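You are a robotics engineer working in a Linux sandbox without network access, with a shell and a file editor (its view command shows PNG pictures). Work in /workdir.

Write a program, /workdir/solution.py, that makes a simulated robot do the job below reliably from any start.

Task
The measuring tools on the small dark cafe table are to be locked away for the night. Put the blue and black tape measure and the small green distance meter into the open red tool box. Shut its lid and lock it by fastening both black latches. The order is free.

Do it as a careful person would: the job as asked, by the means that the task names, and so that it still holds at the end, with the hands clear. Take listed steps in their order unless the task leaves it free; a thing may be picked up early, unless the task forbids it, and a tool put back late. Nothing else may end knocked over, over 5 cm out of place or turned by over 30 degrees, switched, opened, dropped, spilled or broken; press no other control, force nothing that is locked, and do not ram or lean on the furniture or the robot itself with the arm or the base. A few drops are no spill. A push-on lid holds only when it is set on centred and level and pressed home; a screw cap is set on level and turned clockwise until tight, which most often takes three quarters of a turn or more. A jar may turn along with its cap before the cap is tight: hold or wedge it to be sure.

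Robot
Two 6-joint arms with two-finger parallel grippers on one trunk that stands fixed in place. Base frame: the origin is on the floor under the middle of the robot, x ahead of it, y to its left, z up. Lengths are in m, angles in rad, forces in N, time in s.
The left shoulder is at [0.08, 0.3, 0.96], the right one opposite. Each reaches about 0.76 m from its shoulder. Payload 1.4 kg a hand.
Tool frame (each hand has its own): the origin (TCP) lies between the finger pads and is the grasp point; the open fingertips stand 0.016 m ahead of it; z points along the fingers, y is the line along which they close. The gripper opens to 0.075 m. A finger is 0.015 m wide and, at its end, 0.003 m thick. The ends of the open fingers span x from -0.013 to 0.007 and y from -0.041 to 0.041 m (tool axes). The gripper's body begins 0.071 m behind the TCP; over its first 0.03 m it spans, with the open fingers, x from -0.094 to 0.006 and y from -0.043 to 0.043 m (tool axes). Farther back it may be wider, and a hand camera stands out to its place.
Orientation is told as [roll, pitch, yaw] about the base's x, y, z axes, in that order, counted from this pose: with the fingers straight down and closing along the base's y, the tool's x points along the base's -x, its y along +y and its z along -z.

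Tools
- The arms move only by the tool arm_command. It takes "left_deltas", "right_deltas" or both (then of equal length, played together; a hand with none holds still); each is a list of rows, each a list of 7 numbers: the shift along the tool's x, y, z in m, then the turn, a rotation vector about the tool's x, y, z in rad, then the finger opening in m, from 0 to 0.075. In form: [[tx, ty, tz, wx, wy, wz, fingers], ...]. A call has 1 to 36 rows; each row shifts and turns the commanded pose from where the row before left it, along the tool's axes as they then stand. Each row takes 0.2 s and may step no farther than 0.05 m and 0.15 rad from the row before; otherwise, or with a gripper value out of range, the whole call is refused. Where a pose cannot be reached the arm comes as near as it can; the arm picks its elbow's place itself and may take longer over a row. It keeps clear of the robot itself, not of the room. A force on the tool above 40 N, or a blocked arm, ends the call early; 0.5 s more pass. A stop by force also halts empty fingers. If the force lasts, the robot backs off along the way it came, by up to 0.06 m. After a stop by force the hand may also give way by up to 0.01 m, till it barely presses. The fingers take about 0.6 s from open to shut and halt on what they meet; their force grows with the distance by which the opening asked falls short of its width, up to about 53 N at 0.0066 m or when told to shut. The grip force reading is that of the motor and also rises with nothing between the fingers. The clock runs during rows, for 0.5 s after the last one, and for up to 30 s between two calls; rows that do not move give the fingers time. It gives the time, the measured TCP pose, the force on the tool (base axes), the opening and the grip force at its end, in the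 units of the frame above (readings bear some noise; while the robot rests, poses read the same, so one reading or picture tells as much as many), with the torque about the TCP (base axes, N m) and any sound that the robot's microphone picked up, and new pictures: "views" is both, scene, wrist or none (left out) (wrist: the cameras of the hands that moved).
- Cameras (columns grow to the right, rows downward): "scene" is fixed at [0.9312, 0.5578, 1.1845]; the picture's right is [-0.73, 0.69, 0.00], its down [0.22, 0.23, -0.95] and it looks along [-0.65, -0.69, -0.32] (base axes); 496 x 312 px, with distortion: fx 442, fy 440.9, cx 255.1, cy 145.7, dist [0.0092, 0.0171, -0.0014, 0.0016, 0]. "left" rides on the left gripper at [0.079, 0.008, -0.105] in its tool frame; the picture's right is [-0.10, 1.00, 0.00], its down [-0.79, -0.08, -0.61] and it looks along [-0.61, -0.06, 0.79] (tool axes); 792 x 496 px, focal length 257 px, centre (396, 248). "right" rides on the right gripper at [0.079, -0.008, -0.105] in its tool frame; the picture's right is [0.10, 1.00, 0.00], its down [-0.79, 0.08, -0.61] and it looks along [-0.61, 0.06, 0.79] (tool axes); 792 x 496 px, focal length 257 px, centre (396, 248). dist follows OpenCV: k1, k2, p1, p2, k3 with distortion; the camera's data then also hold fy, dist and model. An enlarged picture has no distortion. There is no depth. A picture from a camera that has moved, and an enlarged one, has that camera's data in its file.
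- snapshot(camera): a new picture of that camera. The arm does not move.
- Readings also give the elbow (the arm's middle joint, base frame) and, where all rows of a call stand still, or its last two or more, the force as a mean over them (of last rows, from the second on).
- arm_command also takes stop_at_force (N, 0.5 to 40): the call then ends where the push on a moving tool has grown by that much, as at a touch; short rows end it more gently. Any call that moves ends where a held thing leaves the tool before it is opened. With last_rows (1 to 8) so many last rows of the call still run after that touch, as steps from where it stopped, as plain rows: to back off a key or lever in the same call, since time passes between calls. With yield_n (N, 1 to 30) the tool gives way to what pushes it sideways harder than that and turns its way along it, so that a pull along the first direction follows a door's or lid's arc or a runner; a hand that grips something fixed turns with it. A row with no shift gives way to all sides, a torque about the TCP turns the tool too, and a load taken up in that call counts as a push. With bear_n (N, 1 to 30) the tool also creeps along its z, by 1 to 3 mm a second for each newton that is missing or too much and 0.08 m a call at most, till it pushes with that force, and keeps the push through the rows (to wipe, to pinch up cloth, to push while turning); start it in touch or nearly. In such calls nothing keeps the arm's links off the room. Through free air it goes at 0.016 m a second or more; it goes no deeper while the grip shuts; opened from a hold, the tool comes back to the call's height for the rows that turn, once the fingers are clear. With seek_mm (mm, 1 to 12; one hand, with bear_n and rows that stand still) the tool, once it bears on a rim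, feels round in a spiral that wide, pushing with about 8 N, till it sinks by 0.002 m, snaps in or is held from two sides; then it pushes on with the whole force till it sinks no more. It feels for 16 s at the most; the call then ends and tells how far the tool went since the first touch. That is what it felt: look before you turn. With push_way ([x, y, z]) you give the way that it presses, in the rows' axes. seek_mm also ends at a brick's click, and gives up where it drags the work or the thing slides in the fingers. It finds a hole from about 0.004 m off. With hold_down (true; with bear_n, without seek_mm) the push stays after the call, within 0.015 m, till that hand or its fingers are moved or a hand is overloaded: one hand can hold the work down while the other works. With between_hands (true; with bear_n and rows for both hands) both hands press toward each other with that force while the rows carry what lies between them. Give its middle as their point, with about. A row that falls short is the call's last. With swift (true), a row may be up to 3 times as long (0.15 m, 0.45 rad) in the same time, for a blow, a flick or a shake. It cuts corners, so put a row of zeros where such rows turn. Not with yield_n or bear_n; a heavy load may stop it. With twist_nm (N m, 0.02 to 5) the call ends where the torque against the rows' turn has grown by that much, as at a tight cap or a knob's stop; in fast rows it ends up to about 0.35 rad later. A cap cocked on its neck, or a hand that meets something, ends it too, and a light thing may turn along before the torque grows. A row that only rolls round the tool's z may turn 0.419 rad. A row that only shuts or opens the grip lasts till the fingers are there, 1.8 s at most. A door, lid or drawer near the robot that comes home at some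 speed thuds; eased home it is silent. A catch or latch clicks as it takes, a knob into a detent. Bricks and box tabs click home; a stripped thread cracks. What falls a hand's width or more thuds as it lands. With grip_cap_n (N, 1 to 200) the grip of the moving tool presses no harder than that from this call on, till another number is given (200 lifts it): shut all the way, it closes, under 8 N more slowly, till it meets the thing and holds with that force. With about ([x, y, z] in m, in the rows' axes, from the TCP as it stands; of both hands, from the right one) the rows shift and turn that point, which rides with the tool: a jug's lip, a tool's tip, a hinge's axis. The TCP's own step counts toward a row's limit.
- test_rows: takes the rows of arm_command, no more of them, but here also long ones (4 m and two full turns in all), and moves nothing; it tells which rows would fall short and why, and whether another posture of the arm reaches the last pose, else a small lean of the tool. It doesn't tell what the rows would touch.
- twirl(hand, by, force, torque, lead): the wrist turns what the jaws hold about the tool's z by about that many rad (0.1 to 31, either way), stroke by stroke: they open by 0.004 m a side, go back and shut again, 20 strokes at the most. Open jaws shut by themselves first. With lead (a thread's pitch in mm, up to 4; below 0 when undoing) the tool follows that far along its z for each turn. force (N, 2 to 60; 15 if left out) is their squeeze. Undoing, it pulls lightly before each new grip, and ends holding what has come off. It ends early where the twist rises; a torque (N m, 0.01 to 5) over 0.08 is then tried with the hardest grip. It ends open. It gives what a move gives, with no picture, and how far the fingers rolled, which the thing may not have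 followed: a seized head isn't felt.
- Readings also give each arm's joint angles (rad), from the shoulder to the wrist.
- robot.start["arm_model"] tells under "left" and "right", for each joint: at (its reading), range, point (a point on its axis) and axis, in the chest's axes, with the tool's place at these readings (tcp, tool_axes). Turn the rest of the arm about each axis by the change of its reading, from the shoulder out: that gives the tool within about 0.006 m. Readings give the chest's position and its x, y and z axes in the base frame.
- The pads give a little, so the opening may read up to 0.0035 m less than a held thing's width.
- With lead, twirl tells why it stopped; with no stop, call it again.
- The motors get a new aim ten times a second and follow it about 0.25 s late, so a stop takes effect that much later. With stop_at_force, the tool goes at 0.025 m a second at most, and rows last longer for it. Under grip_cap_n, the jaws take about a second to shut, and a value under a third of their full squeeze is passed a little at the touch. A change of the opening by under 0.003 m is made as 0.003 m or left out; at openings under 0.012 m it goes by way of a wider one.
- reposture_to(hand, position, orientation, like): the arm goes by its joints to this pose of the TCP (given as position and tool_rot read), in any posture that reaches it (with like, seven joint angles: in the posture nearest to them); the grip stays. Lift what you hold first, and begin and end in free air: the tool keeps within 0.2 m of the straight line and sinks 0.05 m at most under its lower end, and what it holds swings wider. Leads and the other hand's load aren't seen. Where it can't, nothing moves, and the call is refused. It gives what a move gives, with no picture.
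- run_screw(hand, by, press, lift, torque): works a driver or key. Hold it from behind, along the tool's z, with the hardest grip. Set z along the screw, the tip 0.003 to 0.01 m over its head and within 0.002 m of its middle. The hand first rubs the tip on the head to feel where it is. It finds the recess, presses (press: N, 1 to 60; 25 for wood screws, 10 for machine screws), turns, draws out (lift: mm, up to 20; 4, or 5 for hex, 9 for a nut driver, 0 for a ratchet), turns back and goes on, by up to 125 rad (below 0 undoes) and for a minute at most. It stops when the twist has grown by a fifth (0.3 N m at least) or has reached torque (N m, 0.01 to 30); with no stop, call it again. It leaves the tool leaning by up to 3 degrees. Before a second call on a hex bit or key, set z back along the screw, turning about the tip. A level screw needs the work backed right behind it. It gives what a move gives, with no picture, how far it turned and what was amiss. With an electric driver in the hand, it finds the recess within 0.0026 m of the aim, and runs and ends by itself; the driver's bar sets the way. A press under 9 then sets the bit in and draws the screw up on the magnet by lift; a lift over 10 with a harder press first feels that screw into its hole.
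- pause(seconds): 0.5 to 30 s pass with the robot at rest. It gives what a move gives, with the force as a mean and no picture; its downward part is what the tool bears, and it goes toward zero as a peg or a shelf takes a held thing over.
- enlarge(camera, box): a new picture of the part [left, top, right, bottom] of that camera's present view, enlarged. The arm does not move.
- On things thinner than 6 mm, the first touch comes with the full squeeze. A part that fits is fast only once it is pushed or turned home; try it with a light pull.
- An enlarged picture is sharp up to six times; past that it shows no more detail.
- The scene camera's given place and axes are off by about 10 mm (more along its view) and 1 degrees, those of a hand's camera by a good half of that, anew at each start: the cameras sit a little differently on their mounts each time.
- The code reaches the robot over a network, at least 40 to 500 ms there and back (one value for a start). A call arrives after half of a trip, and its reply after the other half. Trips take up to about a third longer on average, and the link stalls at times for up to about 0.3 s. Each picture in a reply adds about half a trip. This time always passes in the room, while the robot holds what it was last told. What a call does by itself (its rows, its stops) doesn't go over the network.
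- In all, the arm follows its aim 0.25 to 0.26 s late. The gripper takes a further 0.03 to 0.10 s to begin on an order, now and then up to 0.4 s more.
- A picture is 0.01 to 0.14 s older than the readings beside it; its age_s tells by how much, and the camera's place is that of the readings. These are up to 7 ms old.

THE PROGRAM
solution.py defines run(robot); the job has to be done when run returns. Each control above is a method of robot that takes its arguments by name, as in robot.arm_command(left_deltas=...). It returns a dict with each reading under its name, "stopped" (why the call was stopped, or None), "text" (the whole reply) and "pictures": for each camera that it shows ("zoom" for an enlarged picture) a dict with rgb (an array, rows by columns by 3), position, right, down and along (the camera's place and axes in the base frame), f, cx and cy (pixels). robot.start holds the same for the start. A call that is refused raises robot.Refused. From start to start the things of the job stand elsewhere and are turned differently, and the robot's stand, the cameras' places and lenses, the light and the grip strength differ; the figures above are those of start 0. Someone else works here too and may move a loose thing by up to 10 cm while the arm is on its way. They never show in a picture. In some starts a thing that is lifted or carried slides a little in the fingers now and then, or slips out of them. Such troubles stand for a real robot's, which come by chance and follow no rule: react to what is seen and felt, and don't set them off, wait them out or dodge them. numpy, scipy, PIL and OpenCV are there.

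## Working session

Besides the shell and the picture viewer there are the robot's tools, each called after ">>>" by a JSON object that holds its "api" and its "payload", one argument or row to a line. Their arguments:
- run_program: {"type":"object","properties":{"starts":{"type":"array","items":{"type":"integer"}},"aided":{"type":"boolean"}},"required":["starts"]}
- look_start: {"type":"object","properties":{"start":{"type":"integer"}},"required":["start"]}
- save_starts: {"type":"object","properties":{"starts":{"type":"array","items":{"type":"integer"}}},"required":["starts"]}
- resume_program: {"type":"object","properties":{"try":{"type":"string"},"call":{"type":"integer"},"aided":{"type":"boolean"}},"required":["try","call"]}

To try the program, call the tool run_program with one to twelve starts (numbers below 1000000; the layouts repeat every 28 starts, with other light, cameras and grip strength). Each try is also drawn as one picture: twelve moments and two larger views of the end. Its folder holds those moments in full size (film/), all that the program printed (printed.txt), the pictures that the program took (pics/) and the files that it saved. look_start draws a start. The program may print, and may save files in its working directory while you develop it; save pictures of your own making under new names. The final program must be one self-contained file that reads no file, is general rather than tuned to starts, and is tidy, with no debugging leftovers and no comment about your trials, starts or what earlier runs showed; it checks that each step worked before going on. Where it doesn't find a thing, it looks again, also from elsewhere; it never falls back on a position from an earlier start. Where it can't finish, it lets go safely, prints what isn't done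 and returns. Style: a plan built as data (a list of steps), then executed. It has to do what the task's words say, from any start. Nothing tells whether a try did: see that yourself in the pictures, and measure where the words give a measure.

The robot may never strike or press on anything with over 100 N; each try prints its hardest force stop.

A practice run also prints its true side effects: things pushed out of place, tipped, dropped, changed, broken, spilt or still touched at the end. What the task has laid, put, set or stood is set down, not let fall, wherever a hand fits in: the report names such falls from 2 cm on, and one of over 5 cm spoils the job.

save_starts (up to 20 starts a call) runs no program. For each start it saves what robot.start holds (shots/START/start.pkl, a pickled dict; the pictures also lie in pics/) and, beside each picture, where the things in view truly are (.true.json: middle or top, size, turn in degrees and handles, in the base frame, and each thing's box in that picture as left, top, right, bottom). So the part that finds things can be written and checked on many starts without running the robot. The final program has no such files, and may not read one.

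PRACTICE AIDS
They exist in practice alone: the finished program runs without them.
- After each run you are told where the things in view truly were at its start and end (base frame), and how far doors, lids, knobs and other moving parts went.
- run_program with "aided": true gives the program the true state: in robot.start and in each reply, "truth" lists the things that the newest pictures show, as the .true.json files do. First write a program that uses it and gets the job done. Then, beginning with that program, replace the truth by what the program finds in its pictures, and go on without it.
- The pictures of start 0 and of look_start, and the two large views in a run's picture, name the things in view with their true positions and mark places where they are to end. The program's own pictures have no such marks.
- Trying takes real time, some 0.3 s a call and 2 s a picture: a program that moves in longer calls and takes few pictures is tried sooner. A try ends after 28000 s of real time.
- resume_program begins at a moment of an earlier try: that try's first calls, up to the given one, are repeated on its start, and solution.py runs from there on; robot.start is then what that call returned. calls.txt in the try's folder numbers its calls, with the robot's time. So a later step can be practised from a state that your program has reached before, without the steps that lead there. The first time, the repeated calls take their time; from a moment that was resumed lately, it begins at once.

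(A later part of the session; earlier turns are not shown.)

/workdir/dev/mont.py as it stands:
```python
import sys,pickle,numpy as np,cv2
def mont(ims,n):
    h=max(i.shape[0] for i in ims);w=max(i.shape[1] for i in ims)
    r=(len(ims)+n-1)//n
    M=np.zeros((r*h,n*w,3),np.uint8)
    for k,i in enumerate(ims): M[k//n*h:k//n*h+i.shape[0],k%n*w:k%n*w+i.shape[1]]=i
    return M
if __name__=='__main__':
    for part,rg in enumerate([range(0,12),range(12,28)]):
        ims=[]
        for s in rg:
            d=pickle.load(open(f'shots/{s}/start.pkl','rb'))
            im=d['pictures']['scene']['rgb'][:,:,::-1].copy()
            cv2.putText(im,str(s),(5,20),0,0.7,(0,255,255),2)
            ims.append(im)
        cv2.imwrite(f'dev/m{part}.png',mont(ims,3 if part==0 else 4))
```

View /workdir/dev/m0.png

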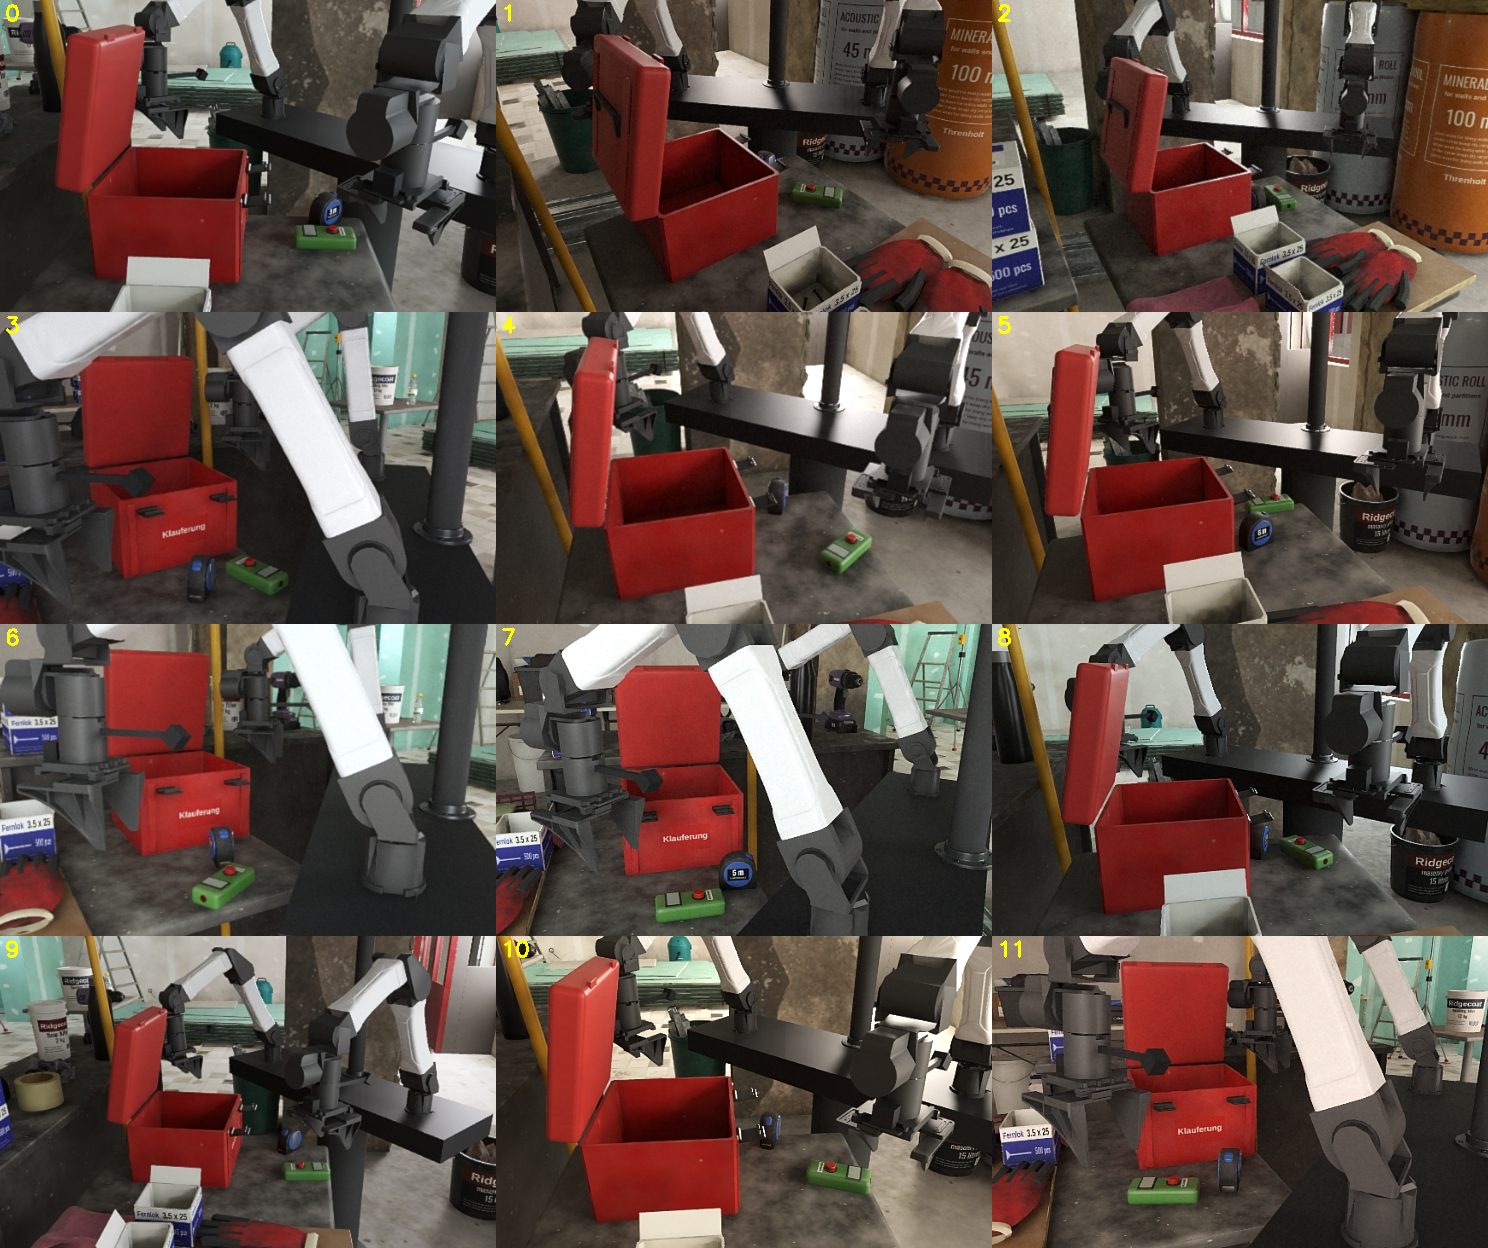

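```bash
cd /workdir; cat > dev/kin.py <<'E'
import numpy as np, math
from scipy.spatial.transform import Rotation as Rot
R0=np.diag([-1.,1.,-1.])
def rpy2R(r): return Rot.from_euler('xyz',r).as_matrix()@R0
def R2rpy(R): return Rot.from_matrix(R@R0).as_euler('xyz')
def rv(v): return Rot.from_rotvec(v).as_matrix()
def lg(R): return Rot.from_matrix(R).as_rotvec()
class Kin:
    def __init__(s,m,chest=(0,0,0.96)):
        k=[i for i in range(7) if np.linalg.norm(m['axis'][i])>0.5]
        s.k=k
        s.at=np.array(m['at'])[k]; s.rng=np.array(m['range'])[k]
        s.pt=np.array(m['point'])[k]+chest; s.ax=np.array(m['axis'])[k]; s.ax/=np.linalg.norm(s.ax,axis=1)[:,None]
        s.tcp=np.array(m['tcp'])+chest; s.R=Rot.from_matrix(np.array(m['tool_axes']).T).as_matrix()
    def fk(s,q,full=False):
        R=np.eye(3);t=np.zeros(3);P=[];A=[]
        for i in range(6):
            P.append(R@s.pt[i]+t);A.append(R@s.ax[i])
            Q=rv(s.ax[i]*(q[i]-s.at[i]))
            t=t+R@(s.pt[i]-Q@s.pt[i]);R=R@Q
        if full: return R@s.tcp+t,R@s.R,np.array(P),np.array(A)
        return R@s.tcp+t,R@s.R
    def ik(s,p,R,q0=None,margin=0.0,it=60):
        q=s.at.copy() if q0 is None else np.array(q0,float)
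        for _ in range(it):
            pp,RR,P,A=s.fk(q,True)
            e=np.r_[p-pp,0.2*lg(R@RR.T)]
            if np.linalg.norm(e)<1e-5: break
            J=np.vstack([np.cross(A,pp-P).T,0.2*A.T])
            d=np.linalg.solve(J.T@J+1e-5*np.eye(6),J.T@e)
            d*=min(1,0.4/np.abs(d).max())
            q=np.clip(q+d,s.rng[:,0]+margin,s.rng[:,1]-margin)
        return q,np.linalg.norm(e)
E
cat > dev/t1.py <<'E'
import pickle,sys; sys.path.insert(0,'dev')
from kin import *
np.set_printoptions(precision=3,suppress=True,linewidth=150)
d=pickle.load(open('shots/0/start.pkl','rb'))
K=Kin(d['arm_model']['left'])
for p,r in [((0.3,0.15,1.0),(0,0,-0.785)),((0.3,0.15,1.1),(0,0,-0.785)),((0.3,0.15,1.0),(0,0.3,-0.785)),((0.3,0.15,0.95),(0,0.5,-0.785)),((0.3,0.15,0.75),(0,0,-0.785)),((0.5,-0.05,0.76),(0,0,-0.785)),((0.5,-0.05,0.93),(0,0,-0.785)),((0.5,-0.05,0.93),(0,-0.3,-0.785)),((0.5,-0.05,0.76),(0,-0.3,-0.785))]:
    print(p,r,*K.ik(np.array(p),rpy2R(r)))
E
python3 dev/t1.py
cat > solution.py <<'E'
import sys,os,pickle
import numpy as np
from scipy.spatial.transform import Rotation as Rot
R0=np.diag([-1.,1.,-1.])
def rpy2R(r): return Rot.from_euler('xyz',r).as_matrix()@R0
def rv(v): return Rot.from_rotvec(v).as_matrix()
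def lg(R): return Rot.from_matrix(R).as_rotvec()
np.set_printoptions(precision=4,suppress=True,linewidth=150)
def run(robot):
    print(os.getcwd(), os.path.exists('/workdir/dev/kin.py'))
    log=[robot.start]
    cmd={h:(np.array(robot.start[h+'_position']),rpy2R(robot.start[h+'_tool_rot'])) for h in ('left','right')}
    def go(h,p,r,g=0.075,views='none'):
        p=np.array(p);R=rpy2R(r);p0,Ra=cmd[h]
        w=lg(Ra.T@R);n=int(max(np.linalg.norm(p-p0)/0.03,np.linalg.norm(w)/0.1))+1
        rows=[]
        for i in range(n):
            Ri=Ra@rv(w*i/n)
            rows.append([*(Ri.T@(p-p0)/n),*(w/n),g])
        r_=robot.arm_command(**{h+'_deltas':[[float(x) for x in a] for a in rows]},views=views)
        cmd[h]=(p,R);log.append(r_)
        print(h,p,r,'->',np.array(r_[h+'_position'])-p,np.degrees(lg(rpy2R(r_[h+'_tool_rot'])@R.T)),r_[h+'_force'],r_['stopped'],r_['time'])
        return r_
    go('left',(0.35,0.25,0.98),(0,0,-0.785),views='wrist')
    r=go('left',(0.35,0.12,1.0),(0,0.2,-0.785),views='both')
    print(r['text']); print(r.keys())
    for i in range(3): go('left',(0.35,0.12,1.0),(0,0.2,-0.785))
    go('left',(0.36,0.12,0.92),(0,0.0,-0.785),views='wrist')
    go('left',(0.38,0.17,0.87),(0,-0.3,-0.785),views='wrist')
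    go('left',(0.38,0.17,1.0),(0,0,-0.785))
    go('left',(0.38,0.2,1.0),(0,0,0),views='both')
    go('right',(0.33,-0.25,1.0),(0,0,0))
    go('right',(0.33,-0.1,1.05),(0,-0.9,1.5),views='both')
    log.append(robot.enlarge(camera='scene',box=[0,0,250,157]))
    log.append(robot.enlarge(camera='scene',box=[200,0,450,157]))
    log.append(robot.enlarge(camera='scene',box=[200,130,400,260]))
    pickle.dump(log,open('log.pkl','wb'))
E
```

```text
(0.3, 0.15, 1.0) (0, 0, -0.785) [ 0.589  0.209  1.514  1.418  1.571 -0.196] 3.624697210212105e-07
(0.3, 0.15, 1.1) (0, 0, -0.785) [ 0.589  0.499  0.423  1.536  1.571 -0.196] 0.190248175124046
(0.3, 0.15, 1.0) (0, 0.3, -0.785) [ 0.614  0.494  1.202  1.536  1.621 -0.164] 0.06487956708817061
(0.3, 0.15, 0.95) (0, 0.5, -0.785) [ 0.625  0.678  1.217  1.536  1.647 -0.141] 0.06450381439961507
(0.3, 0.15, 0.75) (0, 0, -0.785) [ 0.589  0.57   2.106  0.466  1.571 -0.196] 3.3586115820817363e-06
(0.5, -0.05, 0.76) (0, 0, -0.785) [ 0.68   1.406  0.435  1.291  1.571 -0.105] 0.07169344104551362
(0.5, -0.05, 0.93) (0, 0, -0.785) [ 0.68   1.255  0.163  1.536  1.571 -0.105] 0.08255091012286987
(0.5, -0.05, 0.93) (0, -0.3, -0.785) [ 0.671  1.083  0.435  1.321  1.537 -0.109] 0.04100498438790952
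(0.5, -0.05, 0.76) (0, -0.3, -0.785) [ 0.671  1.428  0.363  1.053  1.537 -0.109] 3.309204469317832e-06
```

>>> {"api": "run_program", "payload": {
  "starts": [0],
  "aided": true
}}

```text
start 0: the program ran to its end; ended at 25 s after 14 calls; force stops 0; side effects: none; picture: runs/003_start0/film.png
truly, at the start (base frame, m): tape measure middle [0.264, 0.06, 0.768], turned 178.0 degrees; laser distance meter middle [0.328, 0.107, 0.749], turned -135.0 degrees; red tool box lid middle [0.615, -0.162, 1.009], turned to 78.0 degrees (shut 0.0, open 100.0); red tool box first latch middle [0.477, 0.077, 0.863], turned to 80.0 degrees (shut 0.0, open 80.0); red tool box second latch middle [0.375, -0.024, 0.863], turned to 80.0 degrees (shut 0.0, open 80.0); measure key middle [0.317, 0.118, 0.768], slid to -0.0 (shut 0.0, open 0.004); work glove middle [0.614, 0.3, 0.764]; red tool box middle [0.53, -0.078, 0.81], turned -135.0 degrees; work glove middle [0.692, 0.379, 0.764]; open screw box middle [0.715, 0.164, 0.809], turned 135.0 degrees; chipboard offcut middle [0.732, 0.279, 0.743], turned 137.0 degrees; masking tape roll middle [0.806, -0.396, 0.888], turned 135.0 degrees; masking tape roll middle [0.806, -0.396, 0.924], turned 135.0 degrees; open screw box middle [0.82, 0.242, 0.804], turned -130.0 degrees; black flask middle [0.507, -0.709, 1.015], turned 135.0 degrees; crumpled cloth middle [0.723, -0.595, 0.902], turned 165.0 degrees
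truly, at the end (base frame, m): tape measure middle [0.264, 0.06, 0.768], turned 178.0 degrees; laser distance meter middle [0.328, 0.107, 0.749], turned -135.0 degrees; red tool box lid middle [0.615, -0.162, 1.009], turned to 78.0 degrees (shut 0.0, open 100.0); red tool box first latch middle [0.477, 0.077, 0.863], turned to 80.0 degrees (shut 0.0, open 80.0); red tool box second latch middle [0.375, -0.024, 0.863], turned to 80.0 degrees (shut 0.0, open 80.0); measure key middle [0.317, 0.118, 0.768], slid to -0.0 (shut 0.0, open 0.004); work glove middle [0.614, 0.3, 0.764]; red tool box middle [0.53, -0.078, 0.81], turned -135.0 degrees; work glove middle [0.692, 0.379, 0.764]; open screw box middle [0.715, 0.164, 0.809], turned 135.0 degrees; chipboard offcut middle [0.732, 0.279, 0.743], turned 137.0 degrees
truly, parts that move: red tool box lid turns from 0 (shut) to 100 (open) degrees: 78 at the start, 78 to 78 on the way, 78 at the end; red tool box first latch turns from 0 (shut) to 80 (open) degrees: 80 at the start, 80 to 80 on the way, 80 at the end; red tool box second latch turns from 0 (shut) to 80 (open) degrees: 80 at the start, 80 to 80 on the way, 80 at the end; measure key slides from 0 (shut) to 4 (open) mm: -0 at the start, -0 to -0 on the way, -0 at the end
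2833 -0.3435] [-4.3, 4.0, -2.8] None 4.1
time: 4.1
left_position: [0.3502, 0.1761, 0.9908]
left_tool_rot: [0.0, 0.094, -0.791]
left_force: [-4.3, 4.0, -2.8]
left_moment: [-0.1, -0.06, -0.05]
left_opening: 0.075
left_grip_force: 0.1
left_joint angles: [0.464, 0.415, 0.0, 1.297, 1.517, 1.6, -0.325]
left_elbow: [0.173, 0.243, 1.2009]
left hand out of reach, approached as far as the arm can: row 3 (row 3: joint 4 at its end (1 is at the shoulder); short by 0.006 m and 0.017 rad)
right_position: [0.3942, -0.3036, 0.8845]
right_tool_rot: [-0.007, 0.014, -0.002]
right_force: [1.3, 0.1, 0.4]
right_moment: [0.02, 0.01, 0.0]
right_opening: 0.075
right_grip_force: 0.0
right_joint angles: [-0.007, 0.469, 0.0, 1.628, 1.056, 1.578, -0.005]
right_elbow: [0.1991, -0.3011, 1.1959]
left joints allow a turn about the tool's z of: [1.745, -2.443]
chest position: [-0.0001, 0.0, 0.9601]
chest axes: [[1.0, 0.0, 0.0], [0.0, 1.0, 0.0], [0.0, 0.0, 1.0]]
dict_keys(['stopped', 'text', 'time', 'left_position', 'left_tool_rot', 'left_force', 'left_moment', 'left_opening', 'left_grip_force', 'left_joint angles', 'left_elbow', 'left hand out of reach, approached as far as the arm can', 'right_position', 'right_tool_rot', 'right_force', 'right_moment', 'right_opening', 'right_grip_force', 'right_joint angles', 'right_elbow', "left joints allow a turn about the tool's z of", 'chest position', 'chest axes', 'truth', 'pictures'])
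left [0.35 0.12 1.  ] (0, 0.2, -0.785) -> [ 0.0004  0.0562 -0.0091] [-4.3057 -4.2833 -0.3435] [-5.0, 2.9, -1.9] None 5.6
left [0.35 0.12 1.  ] (0, 0.2, -0.785) -> [ 0.0004  0.0562 -0.0091] [-4.3847 -4.3663 -0.2862] [-4.1, 2.4, -2.7] None 6.7
left [0.35 0.12 1.  ] (0, 0.2, -0.785) -> [ 0.0005  0.0561 -0.0091] [-4.3847 -4.3663 -0.2862] [-4.0, 2.1, -1.8] None 7.8
left [0.36 0.12 0.92] (0, 0.0, -0.785) -> [ 0.0054  0.054  -0.0114] [-2.8245 -3.4127  0.359 ] [5.6, -3.5, 1.4] None 9.3
left [0.38 0.17 0.87] (0, -0.3, -0.785) -> [ 0.0081  0.051  -0.0135] [-3.3032 -3.0989  0.3436] [0.3, -1.1, 0.4] None 11.1
left [0.38 0.17 1.  ] (0, 0, -0.785) -> [-0.0031  0.0592 -0.0123] [-3.9688 -3.972  -0.    ] [-6.3, 2.6, -3.9] None 13.3
left [0.38 0.2  1.  ] (0, 0, 0) -> [ 0.0004  0.0588 -0.0121] [-3.3872 -4.1173 -0.3507] [5.5, -1.4, 2.3] None 15.8
right [ 0.33 -0.25  1.  ] (0, 0, 0) -> [ 0.0009 -0.0017 -0.0025] [-0.1719  0.573   0.0009] [-0.1, -1.2, -2.4] None 18.2
right [ 0.33 -0.1   1.05] (0, -0.9, 1.5) -> [-0.0011 -0.003   0.0014] [-0.3859  0.2097 -0.6357] [0.2, -0.9, 0.5] None 22.7
```

```bash
cd /workdir; ls -R runs | head -60; head -5 runs/003_start0/printed.txt; cat runs/003_start0/calls.txt
```

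```text
runs:
003_start0

runs/003_start0:
calls.txt
film
film.png
log.pkl
pics
printed.txt
solution.py

runs/003_start0/film:
00_0s.png
01_0s.png
02_4s.png
03_4s.png
04_9s.png
05_9s.png
06_16s.png
07_16s.png
08_23s.png
09_23s.png
10_25s.png
11_25s.png

runs/003_start0/pics:
000_left.json
000_left.png
000_right.json
000_right.png
000_scene.json
000_scene.png
001_left.json
001_left.png
002_left.json
002_left.png
002_scene.json
002_scene.png
006_left.json
006_left.png
008_left.json
008_left.png
010_left.json
010_left.png
010_scene.json
010_scene.png
012_right.json
012_right.png
012_scene.json
012_scene.png
013_zoom.json
013_zoom.png
014_zoom.json
014_zoom.png
015_zoom.json
015_zoom.png
/workdir/runs/003_start0 True
left [0.35 0.25 0.98] (0, 0, -0.785) -> [-0.0001  0.0013 -0.0033] [-0.0826  0.3237  0.5161] [4.7, -1.1, 1.4] None 2.4
left [0.35 0.12 1.  ] (0, 0.2, -0.785) -> [ 0.0002  0.0561 -0.0092] [-4.3057 -4.2833 -0.3435] [-4.3, 4.0, -2.8] None 4.1
time: 4.1
left_position: [0.3502, 0.1761, 0.9908]
1 2.4 s arm_command
2 4.1 s arm_command
3 5.6 s arm_command
4 6.7 s arm_command
5 7.8 s arm_command
6 9.3 s arm_command
7 11.1 s arm_command
8 13.3 s arm_command
9 15.8 s arm_command
10 18.2 s arm_command
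11 22.7 s arm_command
12 23.5 s enlarge
13 24.1 s enlarge
14 24.8 s enlarge
```

View /workdir/runs/003_start0/film.png

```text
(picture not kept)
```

```bash
cd /workdir; cat > dev/mm.py <<'E'
import sys,cv2; sys.path.insert(0,'/workdir/dev')
from mont import mont
n=int(sys.argv[1]); sc=float(sys.argv[2])
ims=[]
for f in sys.argv[3:]:
    im=cv2.imread(f); im=cv2.resize(im,None,fx=sc,fy=sc,interpolation=cv2.INTER_AREA if sc<1 else cv2.INTER_CUBIC)
    cv2.putText(im,f.split('/')[-1][:-4],(5,15),0,0.5,(0,255,255),1); ims.append(im)
cv2.imwrite('/workdir/dev/m.png',mont(ims,n))
E
cd runs/003_start0/pics; python3 /workdir/dev/mm.py 2 1 002_left.png 006_left.png 008_left.png 013_zoom.png 014_zoom.png 015_zoom.png; cat 014_zoom.json; file 014_zoom.png
```

```text
{"position": [0.9312, 0.5578, 1.1845], "right": [-0.7267, 0.6869, 0.0], "down": [0.2167, 0.2292, -0.9489], "along": [-0.6519, -0.6896, -0.3154], "f": 876.3, "cx": 110.2, "cy": 288.8, "age_s": 0.064}bash: file: command not found
```

View /workdir/dev/m.png

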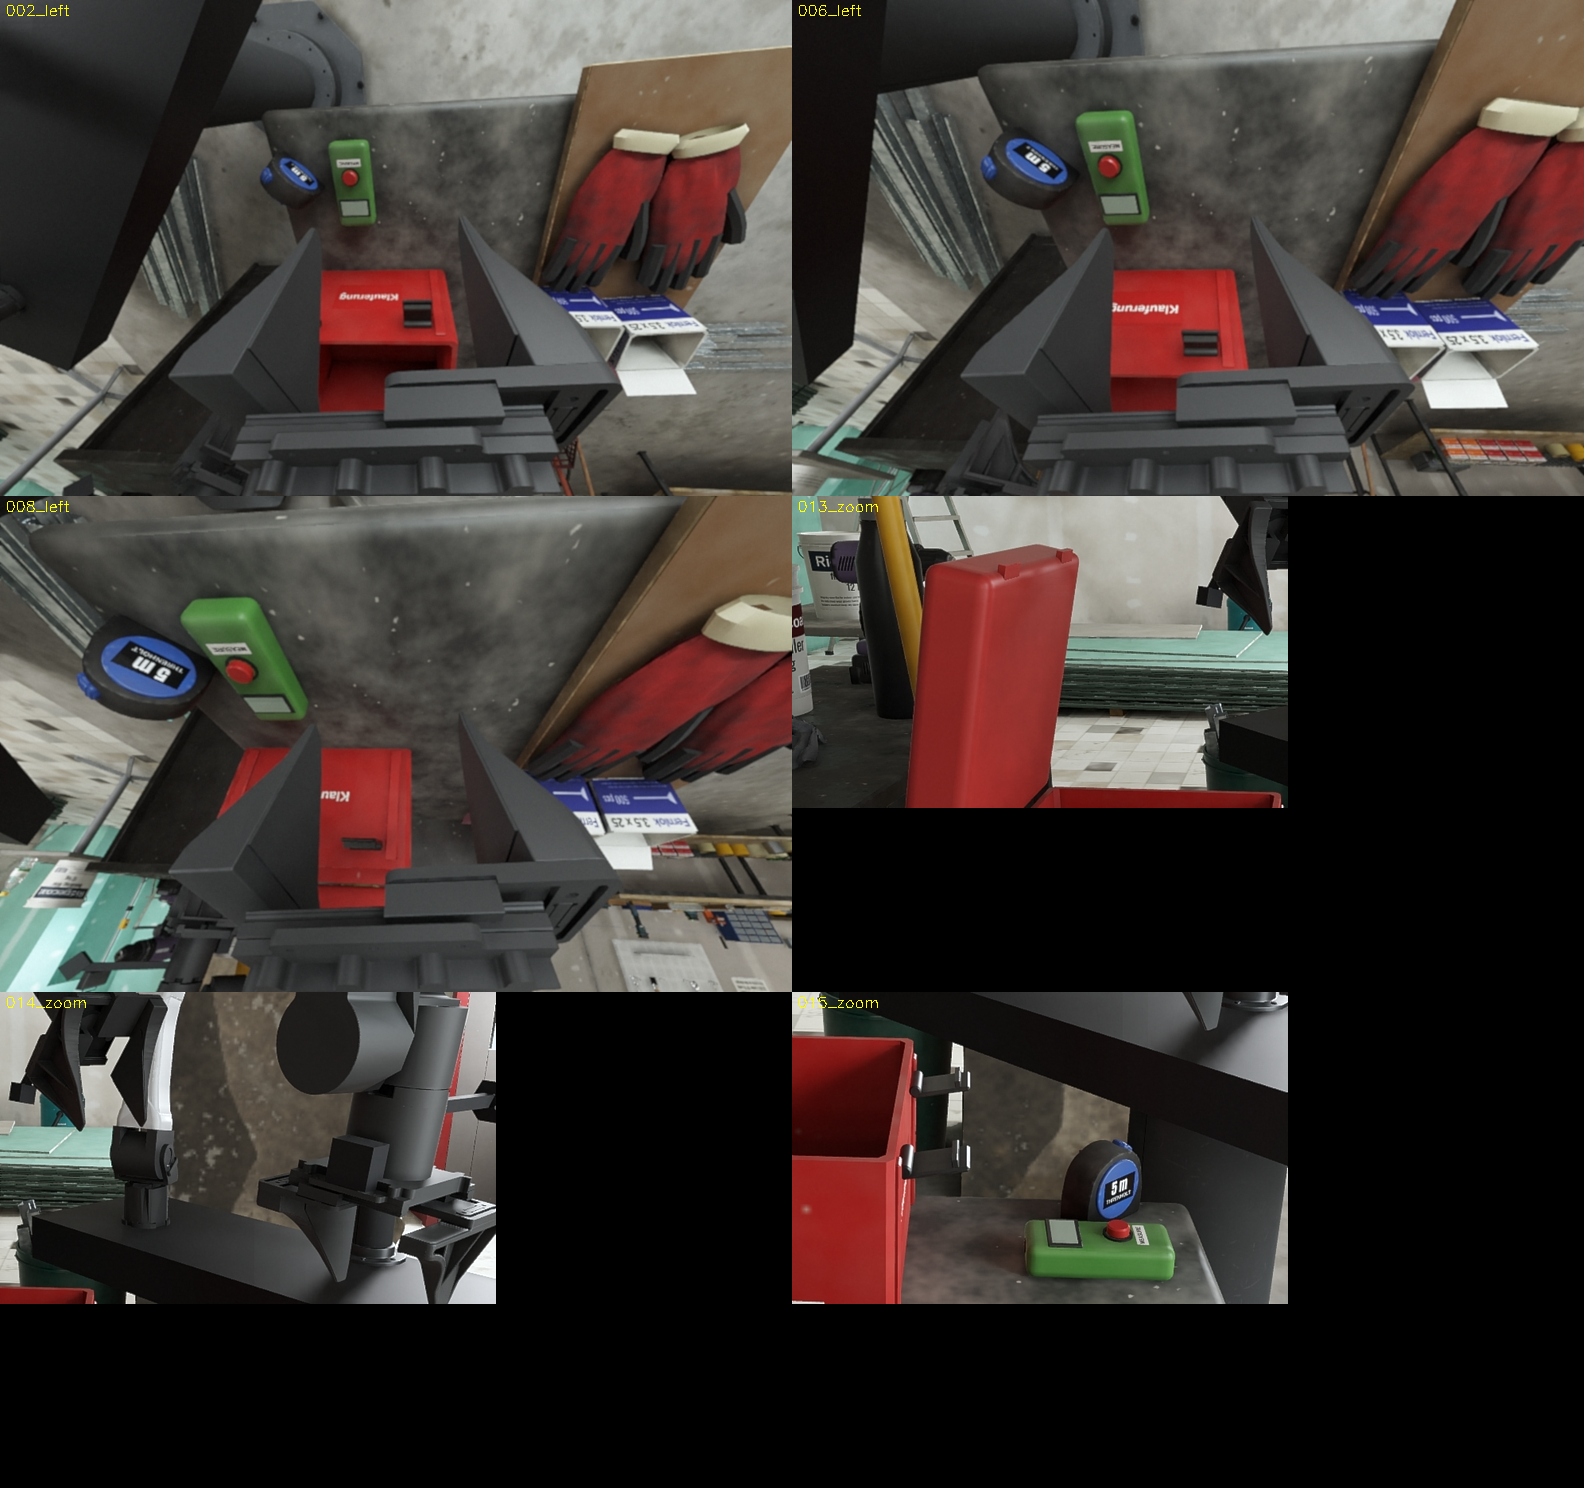

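```bash
cd /workdir; cat > dev/xl.py <<'E'
import sys,pickle
sys.path.insert(0,'/workdir/dev')
from kin import *
np.set_printoptions(precision=4,suppress=True,linewidth=170)
def proj(pic,P):
    d=np.atleast_2d(P)-pic['position']
    z=d@pic['along']
    return np.c_[pic['cx']+pic['f']*(d@pic['right'])/z,pic['cy']+pic.get('fy',pic['f'])*(d@pic['down'])/z]
class X:
    def __init__(s,robot):
        s.r=robot;s.log=[robot.start];s.last=robot.start
        s.cmd={h:(np.array(robot.start[h+'_position']),rpy2R(robot.start[h+'_tool_rot'])) for h in ('left','right')}
        s.g={h:robot.start[h+'_opening'] for h in s.cmd}
    def pose(s,h): return np.array(s.last[h+'_position']),rpy2R(s.last[h+'_tool_rot'])
    def go(s,h,p,r=None,g=None,views='none',step=0.03,hold=0,**kw):
        p0,Ra=s.cmd[h]
        p=np.array(p,float);R=Ra if r is None else (r if np.ndim(r)==2 else rpy2R(r))
        if g is not None: s.g[h]=g
        w=lg(Ra.T@R);n=int(max(np.linalg.norm(p-p0)/step,np.linalg.norm(w)/0.1))+1
        rows=[]
        for i in range(n):
            Ri=Ra@rv(w*i/n)
            rows.append([*(Ri.T@(p-p0)/n),*(w/n),s.g[h]])
        rows+=[[0]*6+[s.g[h]]]*hold
        r_=s.r.arm_command(**{h+'_deltas':[[float(x) for x in a] for a in rows]},views=views,**kw)
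        s.cmd[h]=(p,R);s.log.append(r_);s.last=r_
        print(len(s.log)-1,h,p,R2rpy(R).round(2),'->',((np.array(r_[h+'_position'])-p)*1000).round(1),np.degrees(lg(rpy2R(r_[h+'_tool_rot'])@R.T)).round(1),r_[h+'_force'],r_[h+'_opening'],r_['stopped'],r_['time'])
        odd=[l for l in r_['text'].split('\n') if not l.startswith(('time','left_','right_','chest','left joints','right joints'))]
        if odd: print('   ',odd)
        if r_['stopped'] or any('out of reach' in l for l in odd): s.cmd[h]=s.pose(h)
        return r_
    def zoom(s,cam,P,half,pic=None):
        pic=pic or s.r.start['pictures'][cam]
        H,W=pic['rgb'].shape[:2]
        u,v=proj(pic,P)[0]; hw=half*pic['f']/((np.array(P)-pic['position'])@pic['along'])
        a=hw*W/H
        a=min(a,W/2);hw=min(hw,H/2)
        u=np.clip(u,a,W-a);v=np.clip(v,hw,H-hw)
        r=s.r.enlarge(camera=cam,box=[int(u-a),int(v-hw),int(u+a),int(v+hw)]);s.log.append(r);return r
    def save(s): pickle.dump(s.log,open('log.pkl','wb'))
E
cat > solution.py <<'E'
import sys
sys.path.insert(0,'/workdir/dev')
from xl import *
def run(robot):
    x=X(robot)
    x.go('left',(0.42,0.3,0.93),(0,0,0))
    def shots():
        p,R=x.pose('left')
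        x.zoom('scene',p+R@np.array([-0.02,0,-0.07]),0.11)
    for yaw in (-0.87,0.70):
        x.go('left',(0.42,0.16,0.93),(0,0,yaw),g=0.075); shots()
        x.go('left',(0.42,0.16,0.93),(0,0,yaw),g=0.0,hold=3,views='wrist'); shots()
    x.go('left',(0.42,0.16,0.95),(0,-0.8,0.70),g=0.075); 
    x.go('left',(0.5,0.2,1.0),(0,-1.95,0.70),g=0.075); shots()
    x.go('left',(0.5,0.2,1.0),None,g=0.035,hold=3,views='wrist'); shots()
    x.zoom('scene',np.array([0.43,0.03,0.87]),0.04)
    x.zoom('scene',np.array([0.6,-0.14,1.12]),0.05)
    x.zoom('scene',np.array([0.66,-0.1,0.89]),0.05)
    x.zoom('scene',np.array([0.29,0.08,0.76]),0.05)
    x.save()
E
```

```text
(no output)
```

>>> {"api": "run_program", "payload": {
  "starts": [0]
}}

```text
start 0: the program ran to its end; ended at 26 s after 18 calls; force stops 0; side effects: none; picture: runs/004_start0/film.png
truly, at the start (base frame, m): tape measure middle [0.264, 0.06, 0.768], turned 178.0 degrees; laser distance meter middle [0.328, 0.107, 0.749], turned -135.0 degrees; red tool box lid middle [0.615, -0.162, 1.009], turned to 78.0 degrees (shut 0.0, open 100.0); red tool box first latch middle [0.477, 0.077, 0.863], turned to 80.0 degrees (shut 0.0, open 80.0); red tool box second latch middle [0.375, -0.024, 0.863], turned to 80.0 degrees (shut 0.0, open 80.0); measure key middle [0.317, 0.118, 0.768], slid to -0.0 (shut 0.0, open 0.004); work glove middle [0.614, 0.3, 0.764]; red tool box middle [0.53, -0.078, 0.81], turned -135.0 degrees; work glove middle [0.692, 0.379, 0.764]; open screw box middle [0.715, 0.164, 0.809], turned 135.0 degrees; chipboard offcut middle [0.732, 0.279, 0.743], turned 137.0 degrees; masking tape roll middle [0.806, -0.396, 0.888], turned 135.0 degrees; masking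 tape roll middle [0.806, -0.396, 0.924], turned 135.0 degrees; open screw box middle [0.82, 0.242, 0.804], turned -130.0 degrees; black flask middle [0.507, -0.709, 1.015], turned 135.0 degrees; crumpled cloth middle [0.723, -0.595, 0.902], turned 165.0 degrees
truly, at the end (base frame, m): tape measure middle [0.264, 0.06, 0.768], turned 178.0 degrees; laser distance meter middle [0.328, 0.107, 0.749], turned -135.0 degrees; red tool box lid middle [0.615, -0.162, 1.009], turned to 78.0 degrees (shut 0.0, open 100.0); red tool box first latch middle [0.477, 0.077, 0.863], turned to 80.0 degrees (shut 0.0, open 80.0); red tool box second latch middle [0.375, -0.024, 0.863], turned to 80.0 degrees (shut 0.0, open 80.0); red tool box middle [0.53, -0.078, 0.81], turned -135.0 degrees; open screw box middle [0.715, 0.164, 0.809], turned 135.0 degrees; measure key middle [0.317, 0.118, 0.768], slid to -0.0 (shut 0.0, open 0.004); open screw box middle [0.82, 0.242, 0.804], turned -130.0 degrees; masking tape roll middle [0.806, -0.396, 0.888], turned 135.0 degrees; masking tape roll middle [0.806, -0.396, 0.924], turned 135.0 degrees; black flask middle [0.507, -0.709, 1.015], turned 135.0 degrees; crumpled cloth middle [0.723, -0.595, 0.902], turned 165.0 degrees
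truly, parts that move: red tool box lid turns from 0 (shut) to 100 (open) degrees: 78 at the start, 78 to 78 on the way, 78 at the end; red tool box first latch turns from 0 (shut) to 80 (open) degrees: 80 at the start, 80 to 80 on the way, 80 at the end; red tool box second latch turns from 0 (shut) to 80 (open) degrees: 80 at the start, 80 to 80 on the way, 80 at the end; measure key slides from 0 (shut) to 4 (open) mm: -0 at the start, -0 to -0 on the way, -0 at the end
1 left [0.42 0.3  0.93] [0. 0. 0.] -> [-0.9  0.7  1.2] [ 0.2 -0.5 -0.2] [-6.7, 0.1, -1.2] 0.075 None 1.1
2 left [0.42 0.16 0.93] [ 0.    0.   -0.87] -> [0.1 1.2 2.6] [-0.4 -0.3  0.9] [-7.0, 3.7, -2.6] 0.075 None 3.9
4 left [0.42 0.16 0.93] [ 0.    0.   -0.87] -> [0.  0.2 2.4] [-0.3 -0.3  0.5] [-3.9, 1.5, -0.6] 0.0 None 6.8
6 left [0.42 0.16 0.93] [0.  0.  0.7] -> [-1.2 -0.8 -3.4] [ 0.2  0.7 -0.6] [-0.2, -0.3, -0.5] 0.075 None 11.8
8 left [0.42 0.16 0.93] [0.  0.  0.7] -> [-1.1 -0.4 -3.3] [ 0.2  0.7 -0.3] [2.2, -1.0, 0.8] 0.0 None 14.5
10 left [0.42 0.16 0.95] [ 0.  -0.8  0.7] -> [-0.5  0.3 -3.1] [ 0.1  1.  -0.2] [3.2, -2.8, 1.5] 0.075 None 17.8
11 left [0.5 0.2 1. ] [-3.14 -1.19 -2.44] -> [-22.4  -7.3 -10.8] [-10.2  13.3   0.3] [-2.1, 1.6, 2.1] 0.075 None 20.7
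    ['left hand out of reach, approached as far as the arm can: row 10 (row 10: joint 4 at its end (1 is at the shoulder); short by 0.007 m and 0.105 rad)']
13 left [0.5 0.2 1. ] [ 2.99 -1.48 -2.28] -> [ 0.8 -0.9 -5.4] [-0.2  0.1  0.2] [-1.4, 0.9, -1.6] 0.035 None 23.0
```

```bash
cd /workdir; cat > dev/t2.py <<'E'
import sys; sys.path.insert(0,'dev')
from xl import *; import cv2; from mont import mont
L=pickle.load(open('runs/004_start0/log.pkl','rb'))
ims=[]
for i,pl,off in [(3,'xz',0),(5,'xz',0),(7,'yz',-0.044),(9,'yz',-0.044),(12,'xy',-0.07),(14,'xy',-0.07)]:
    pic=L[i]['pictures']['zoom']; r=L[i-1]
    p=np.array(r['left_position']);R=rpy2R(r['left_tool_rot'])
    S=1.55
    im=cv2.resize(pic['rgb'][:,:,::-1],None,fx=S,fy=S,interpolation=cv2.INTER_CUBIC)
    im=(255*(im/255.)**0.6).astype(np.uint8)
    def P(a,b):
        v={'xz':(a,off,b),'yz':(off,a,b),'xy':(a,b,off)}[pl]
        return tuple(int(round(t)) for t in proj(pic,p+R@np.array(v))[0]*S)
    A=np.arange(-0.12,0.121,0.02);B=np.arange(-0.2,0.021,0.02) if pl!='xy' else A
    for a in A:
        for b in B: cv2.circle(im,P(a,b),2 if abs(a)>1e-6 and abs(b)>1e-6 else 3,(0,255,255) if abs(a)>1e-6 and abs(b)>1e-6 else (0,0,255),-1)
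    ims.append(im)
cv2.imwrite('dev/m.png',mont(ims,2))
E
python3 dev/t2.py
```

```text
(no output)
```

View /workdir/dev/m.png

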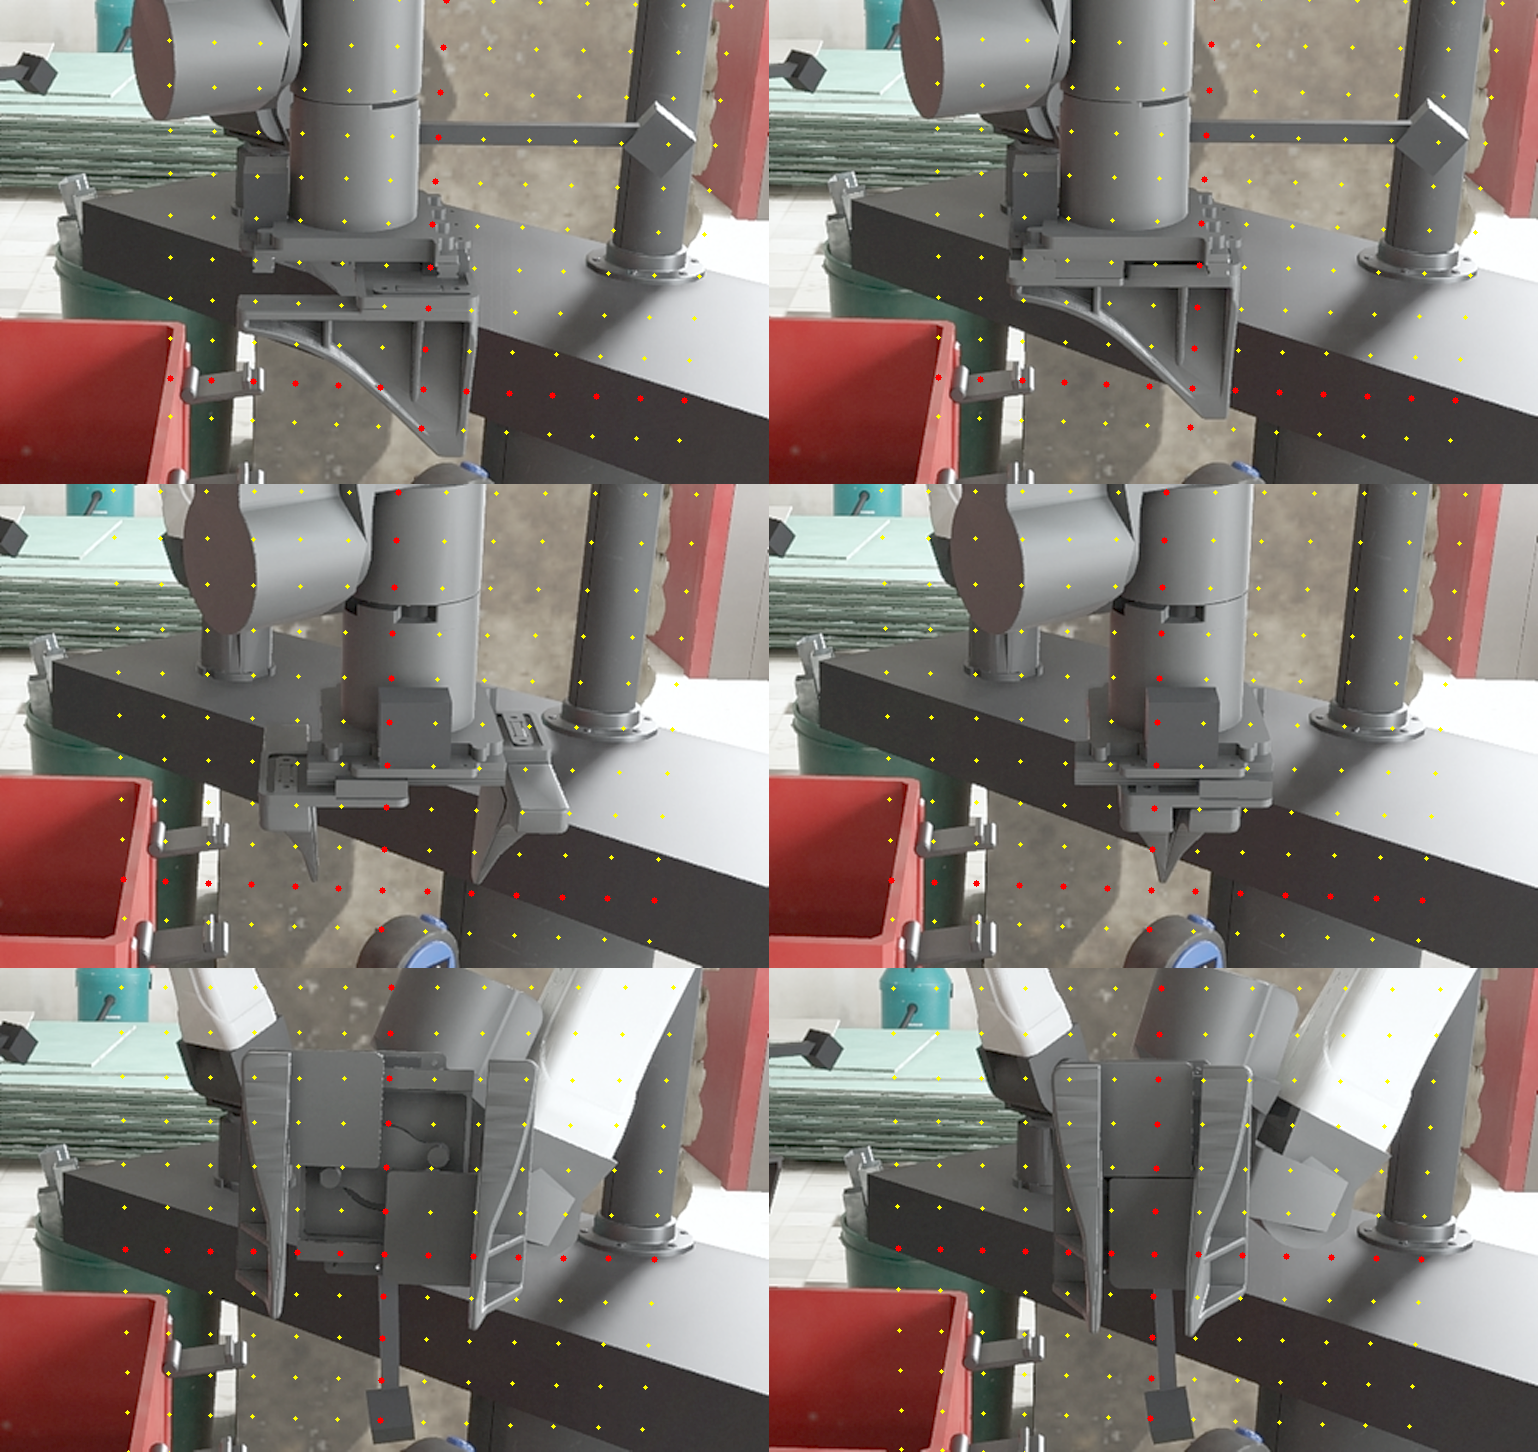

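```bash
cd /workdir/runs/004_start0/pics; ls; python3 /workdir/dev/mm.py 2 1.4 015_zoom.png 016_zoom.png 017_zoom.png 018_zoom.png
```

```text
000_left.json
000_left.png
000_right.json
000_right.png
000_scene.json
000_scene.png
003_zoom.json
003_zoom.png
004_left.json
004_left.png
006_zoom.json
006_zoom.png
008_zoom.json
008_zoom.png
010_left.json
010_left.png
011_zoom.json
011_zoom.png
015_zoom.json
015_zoom.png
016_left.json
016_left.png
018_zoom.json
018_zoom.png
019_zoom.json
019_zoom.png
020_zoom.json
020_zoom.png
021_zoom.json
021_zoom.png
022_zoom.json
022_zoom.png[ WARN:0@0.018] global loadsave.cpp:275 findDecoder imread_('016_zoom.png'): can't open/read file: check file path/integrity
Traceback (most recent call last):
  File "/workdir/dev/mm.py", line 6, in <module>
    im=cv2.imread(f); im=cv2.resize(im,None,fx=sc,fy=sc,interpolation=cv2.INTER_AREA if sc<1 else cv2.INTER_CUBIC)
                         ~~~~~~~~~~^^^^^^^^^^^^^^^^^^^^^^^^^^^^^^^^^^^^^^^^^^^^^^^^^^^^^^^^^^^^^^^^^^^^^^^^^^^^^^^
cv2.error: OpenCV(4.12.0) /io/opencv/modules/imgproc/src/resize.cpp:4208: error: (-215:Assertion failed) !ssize.empty() in function 'resize'
```

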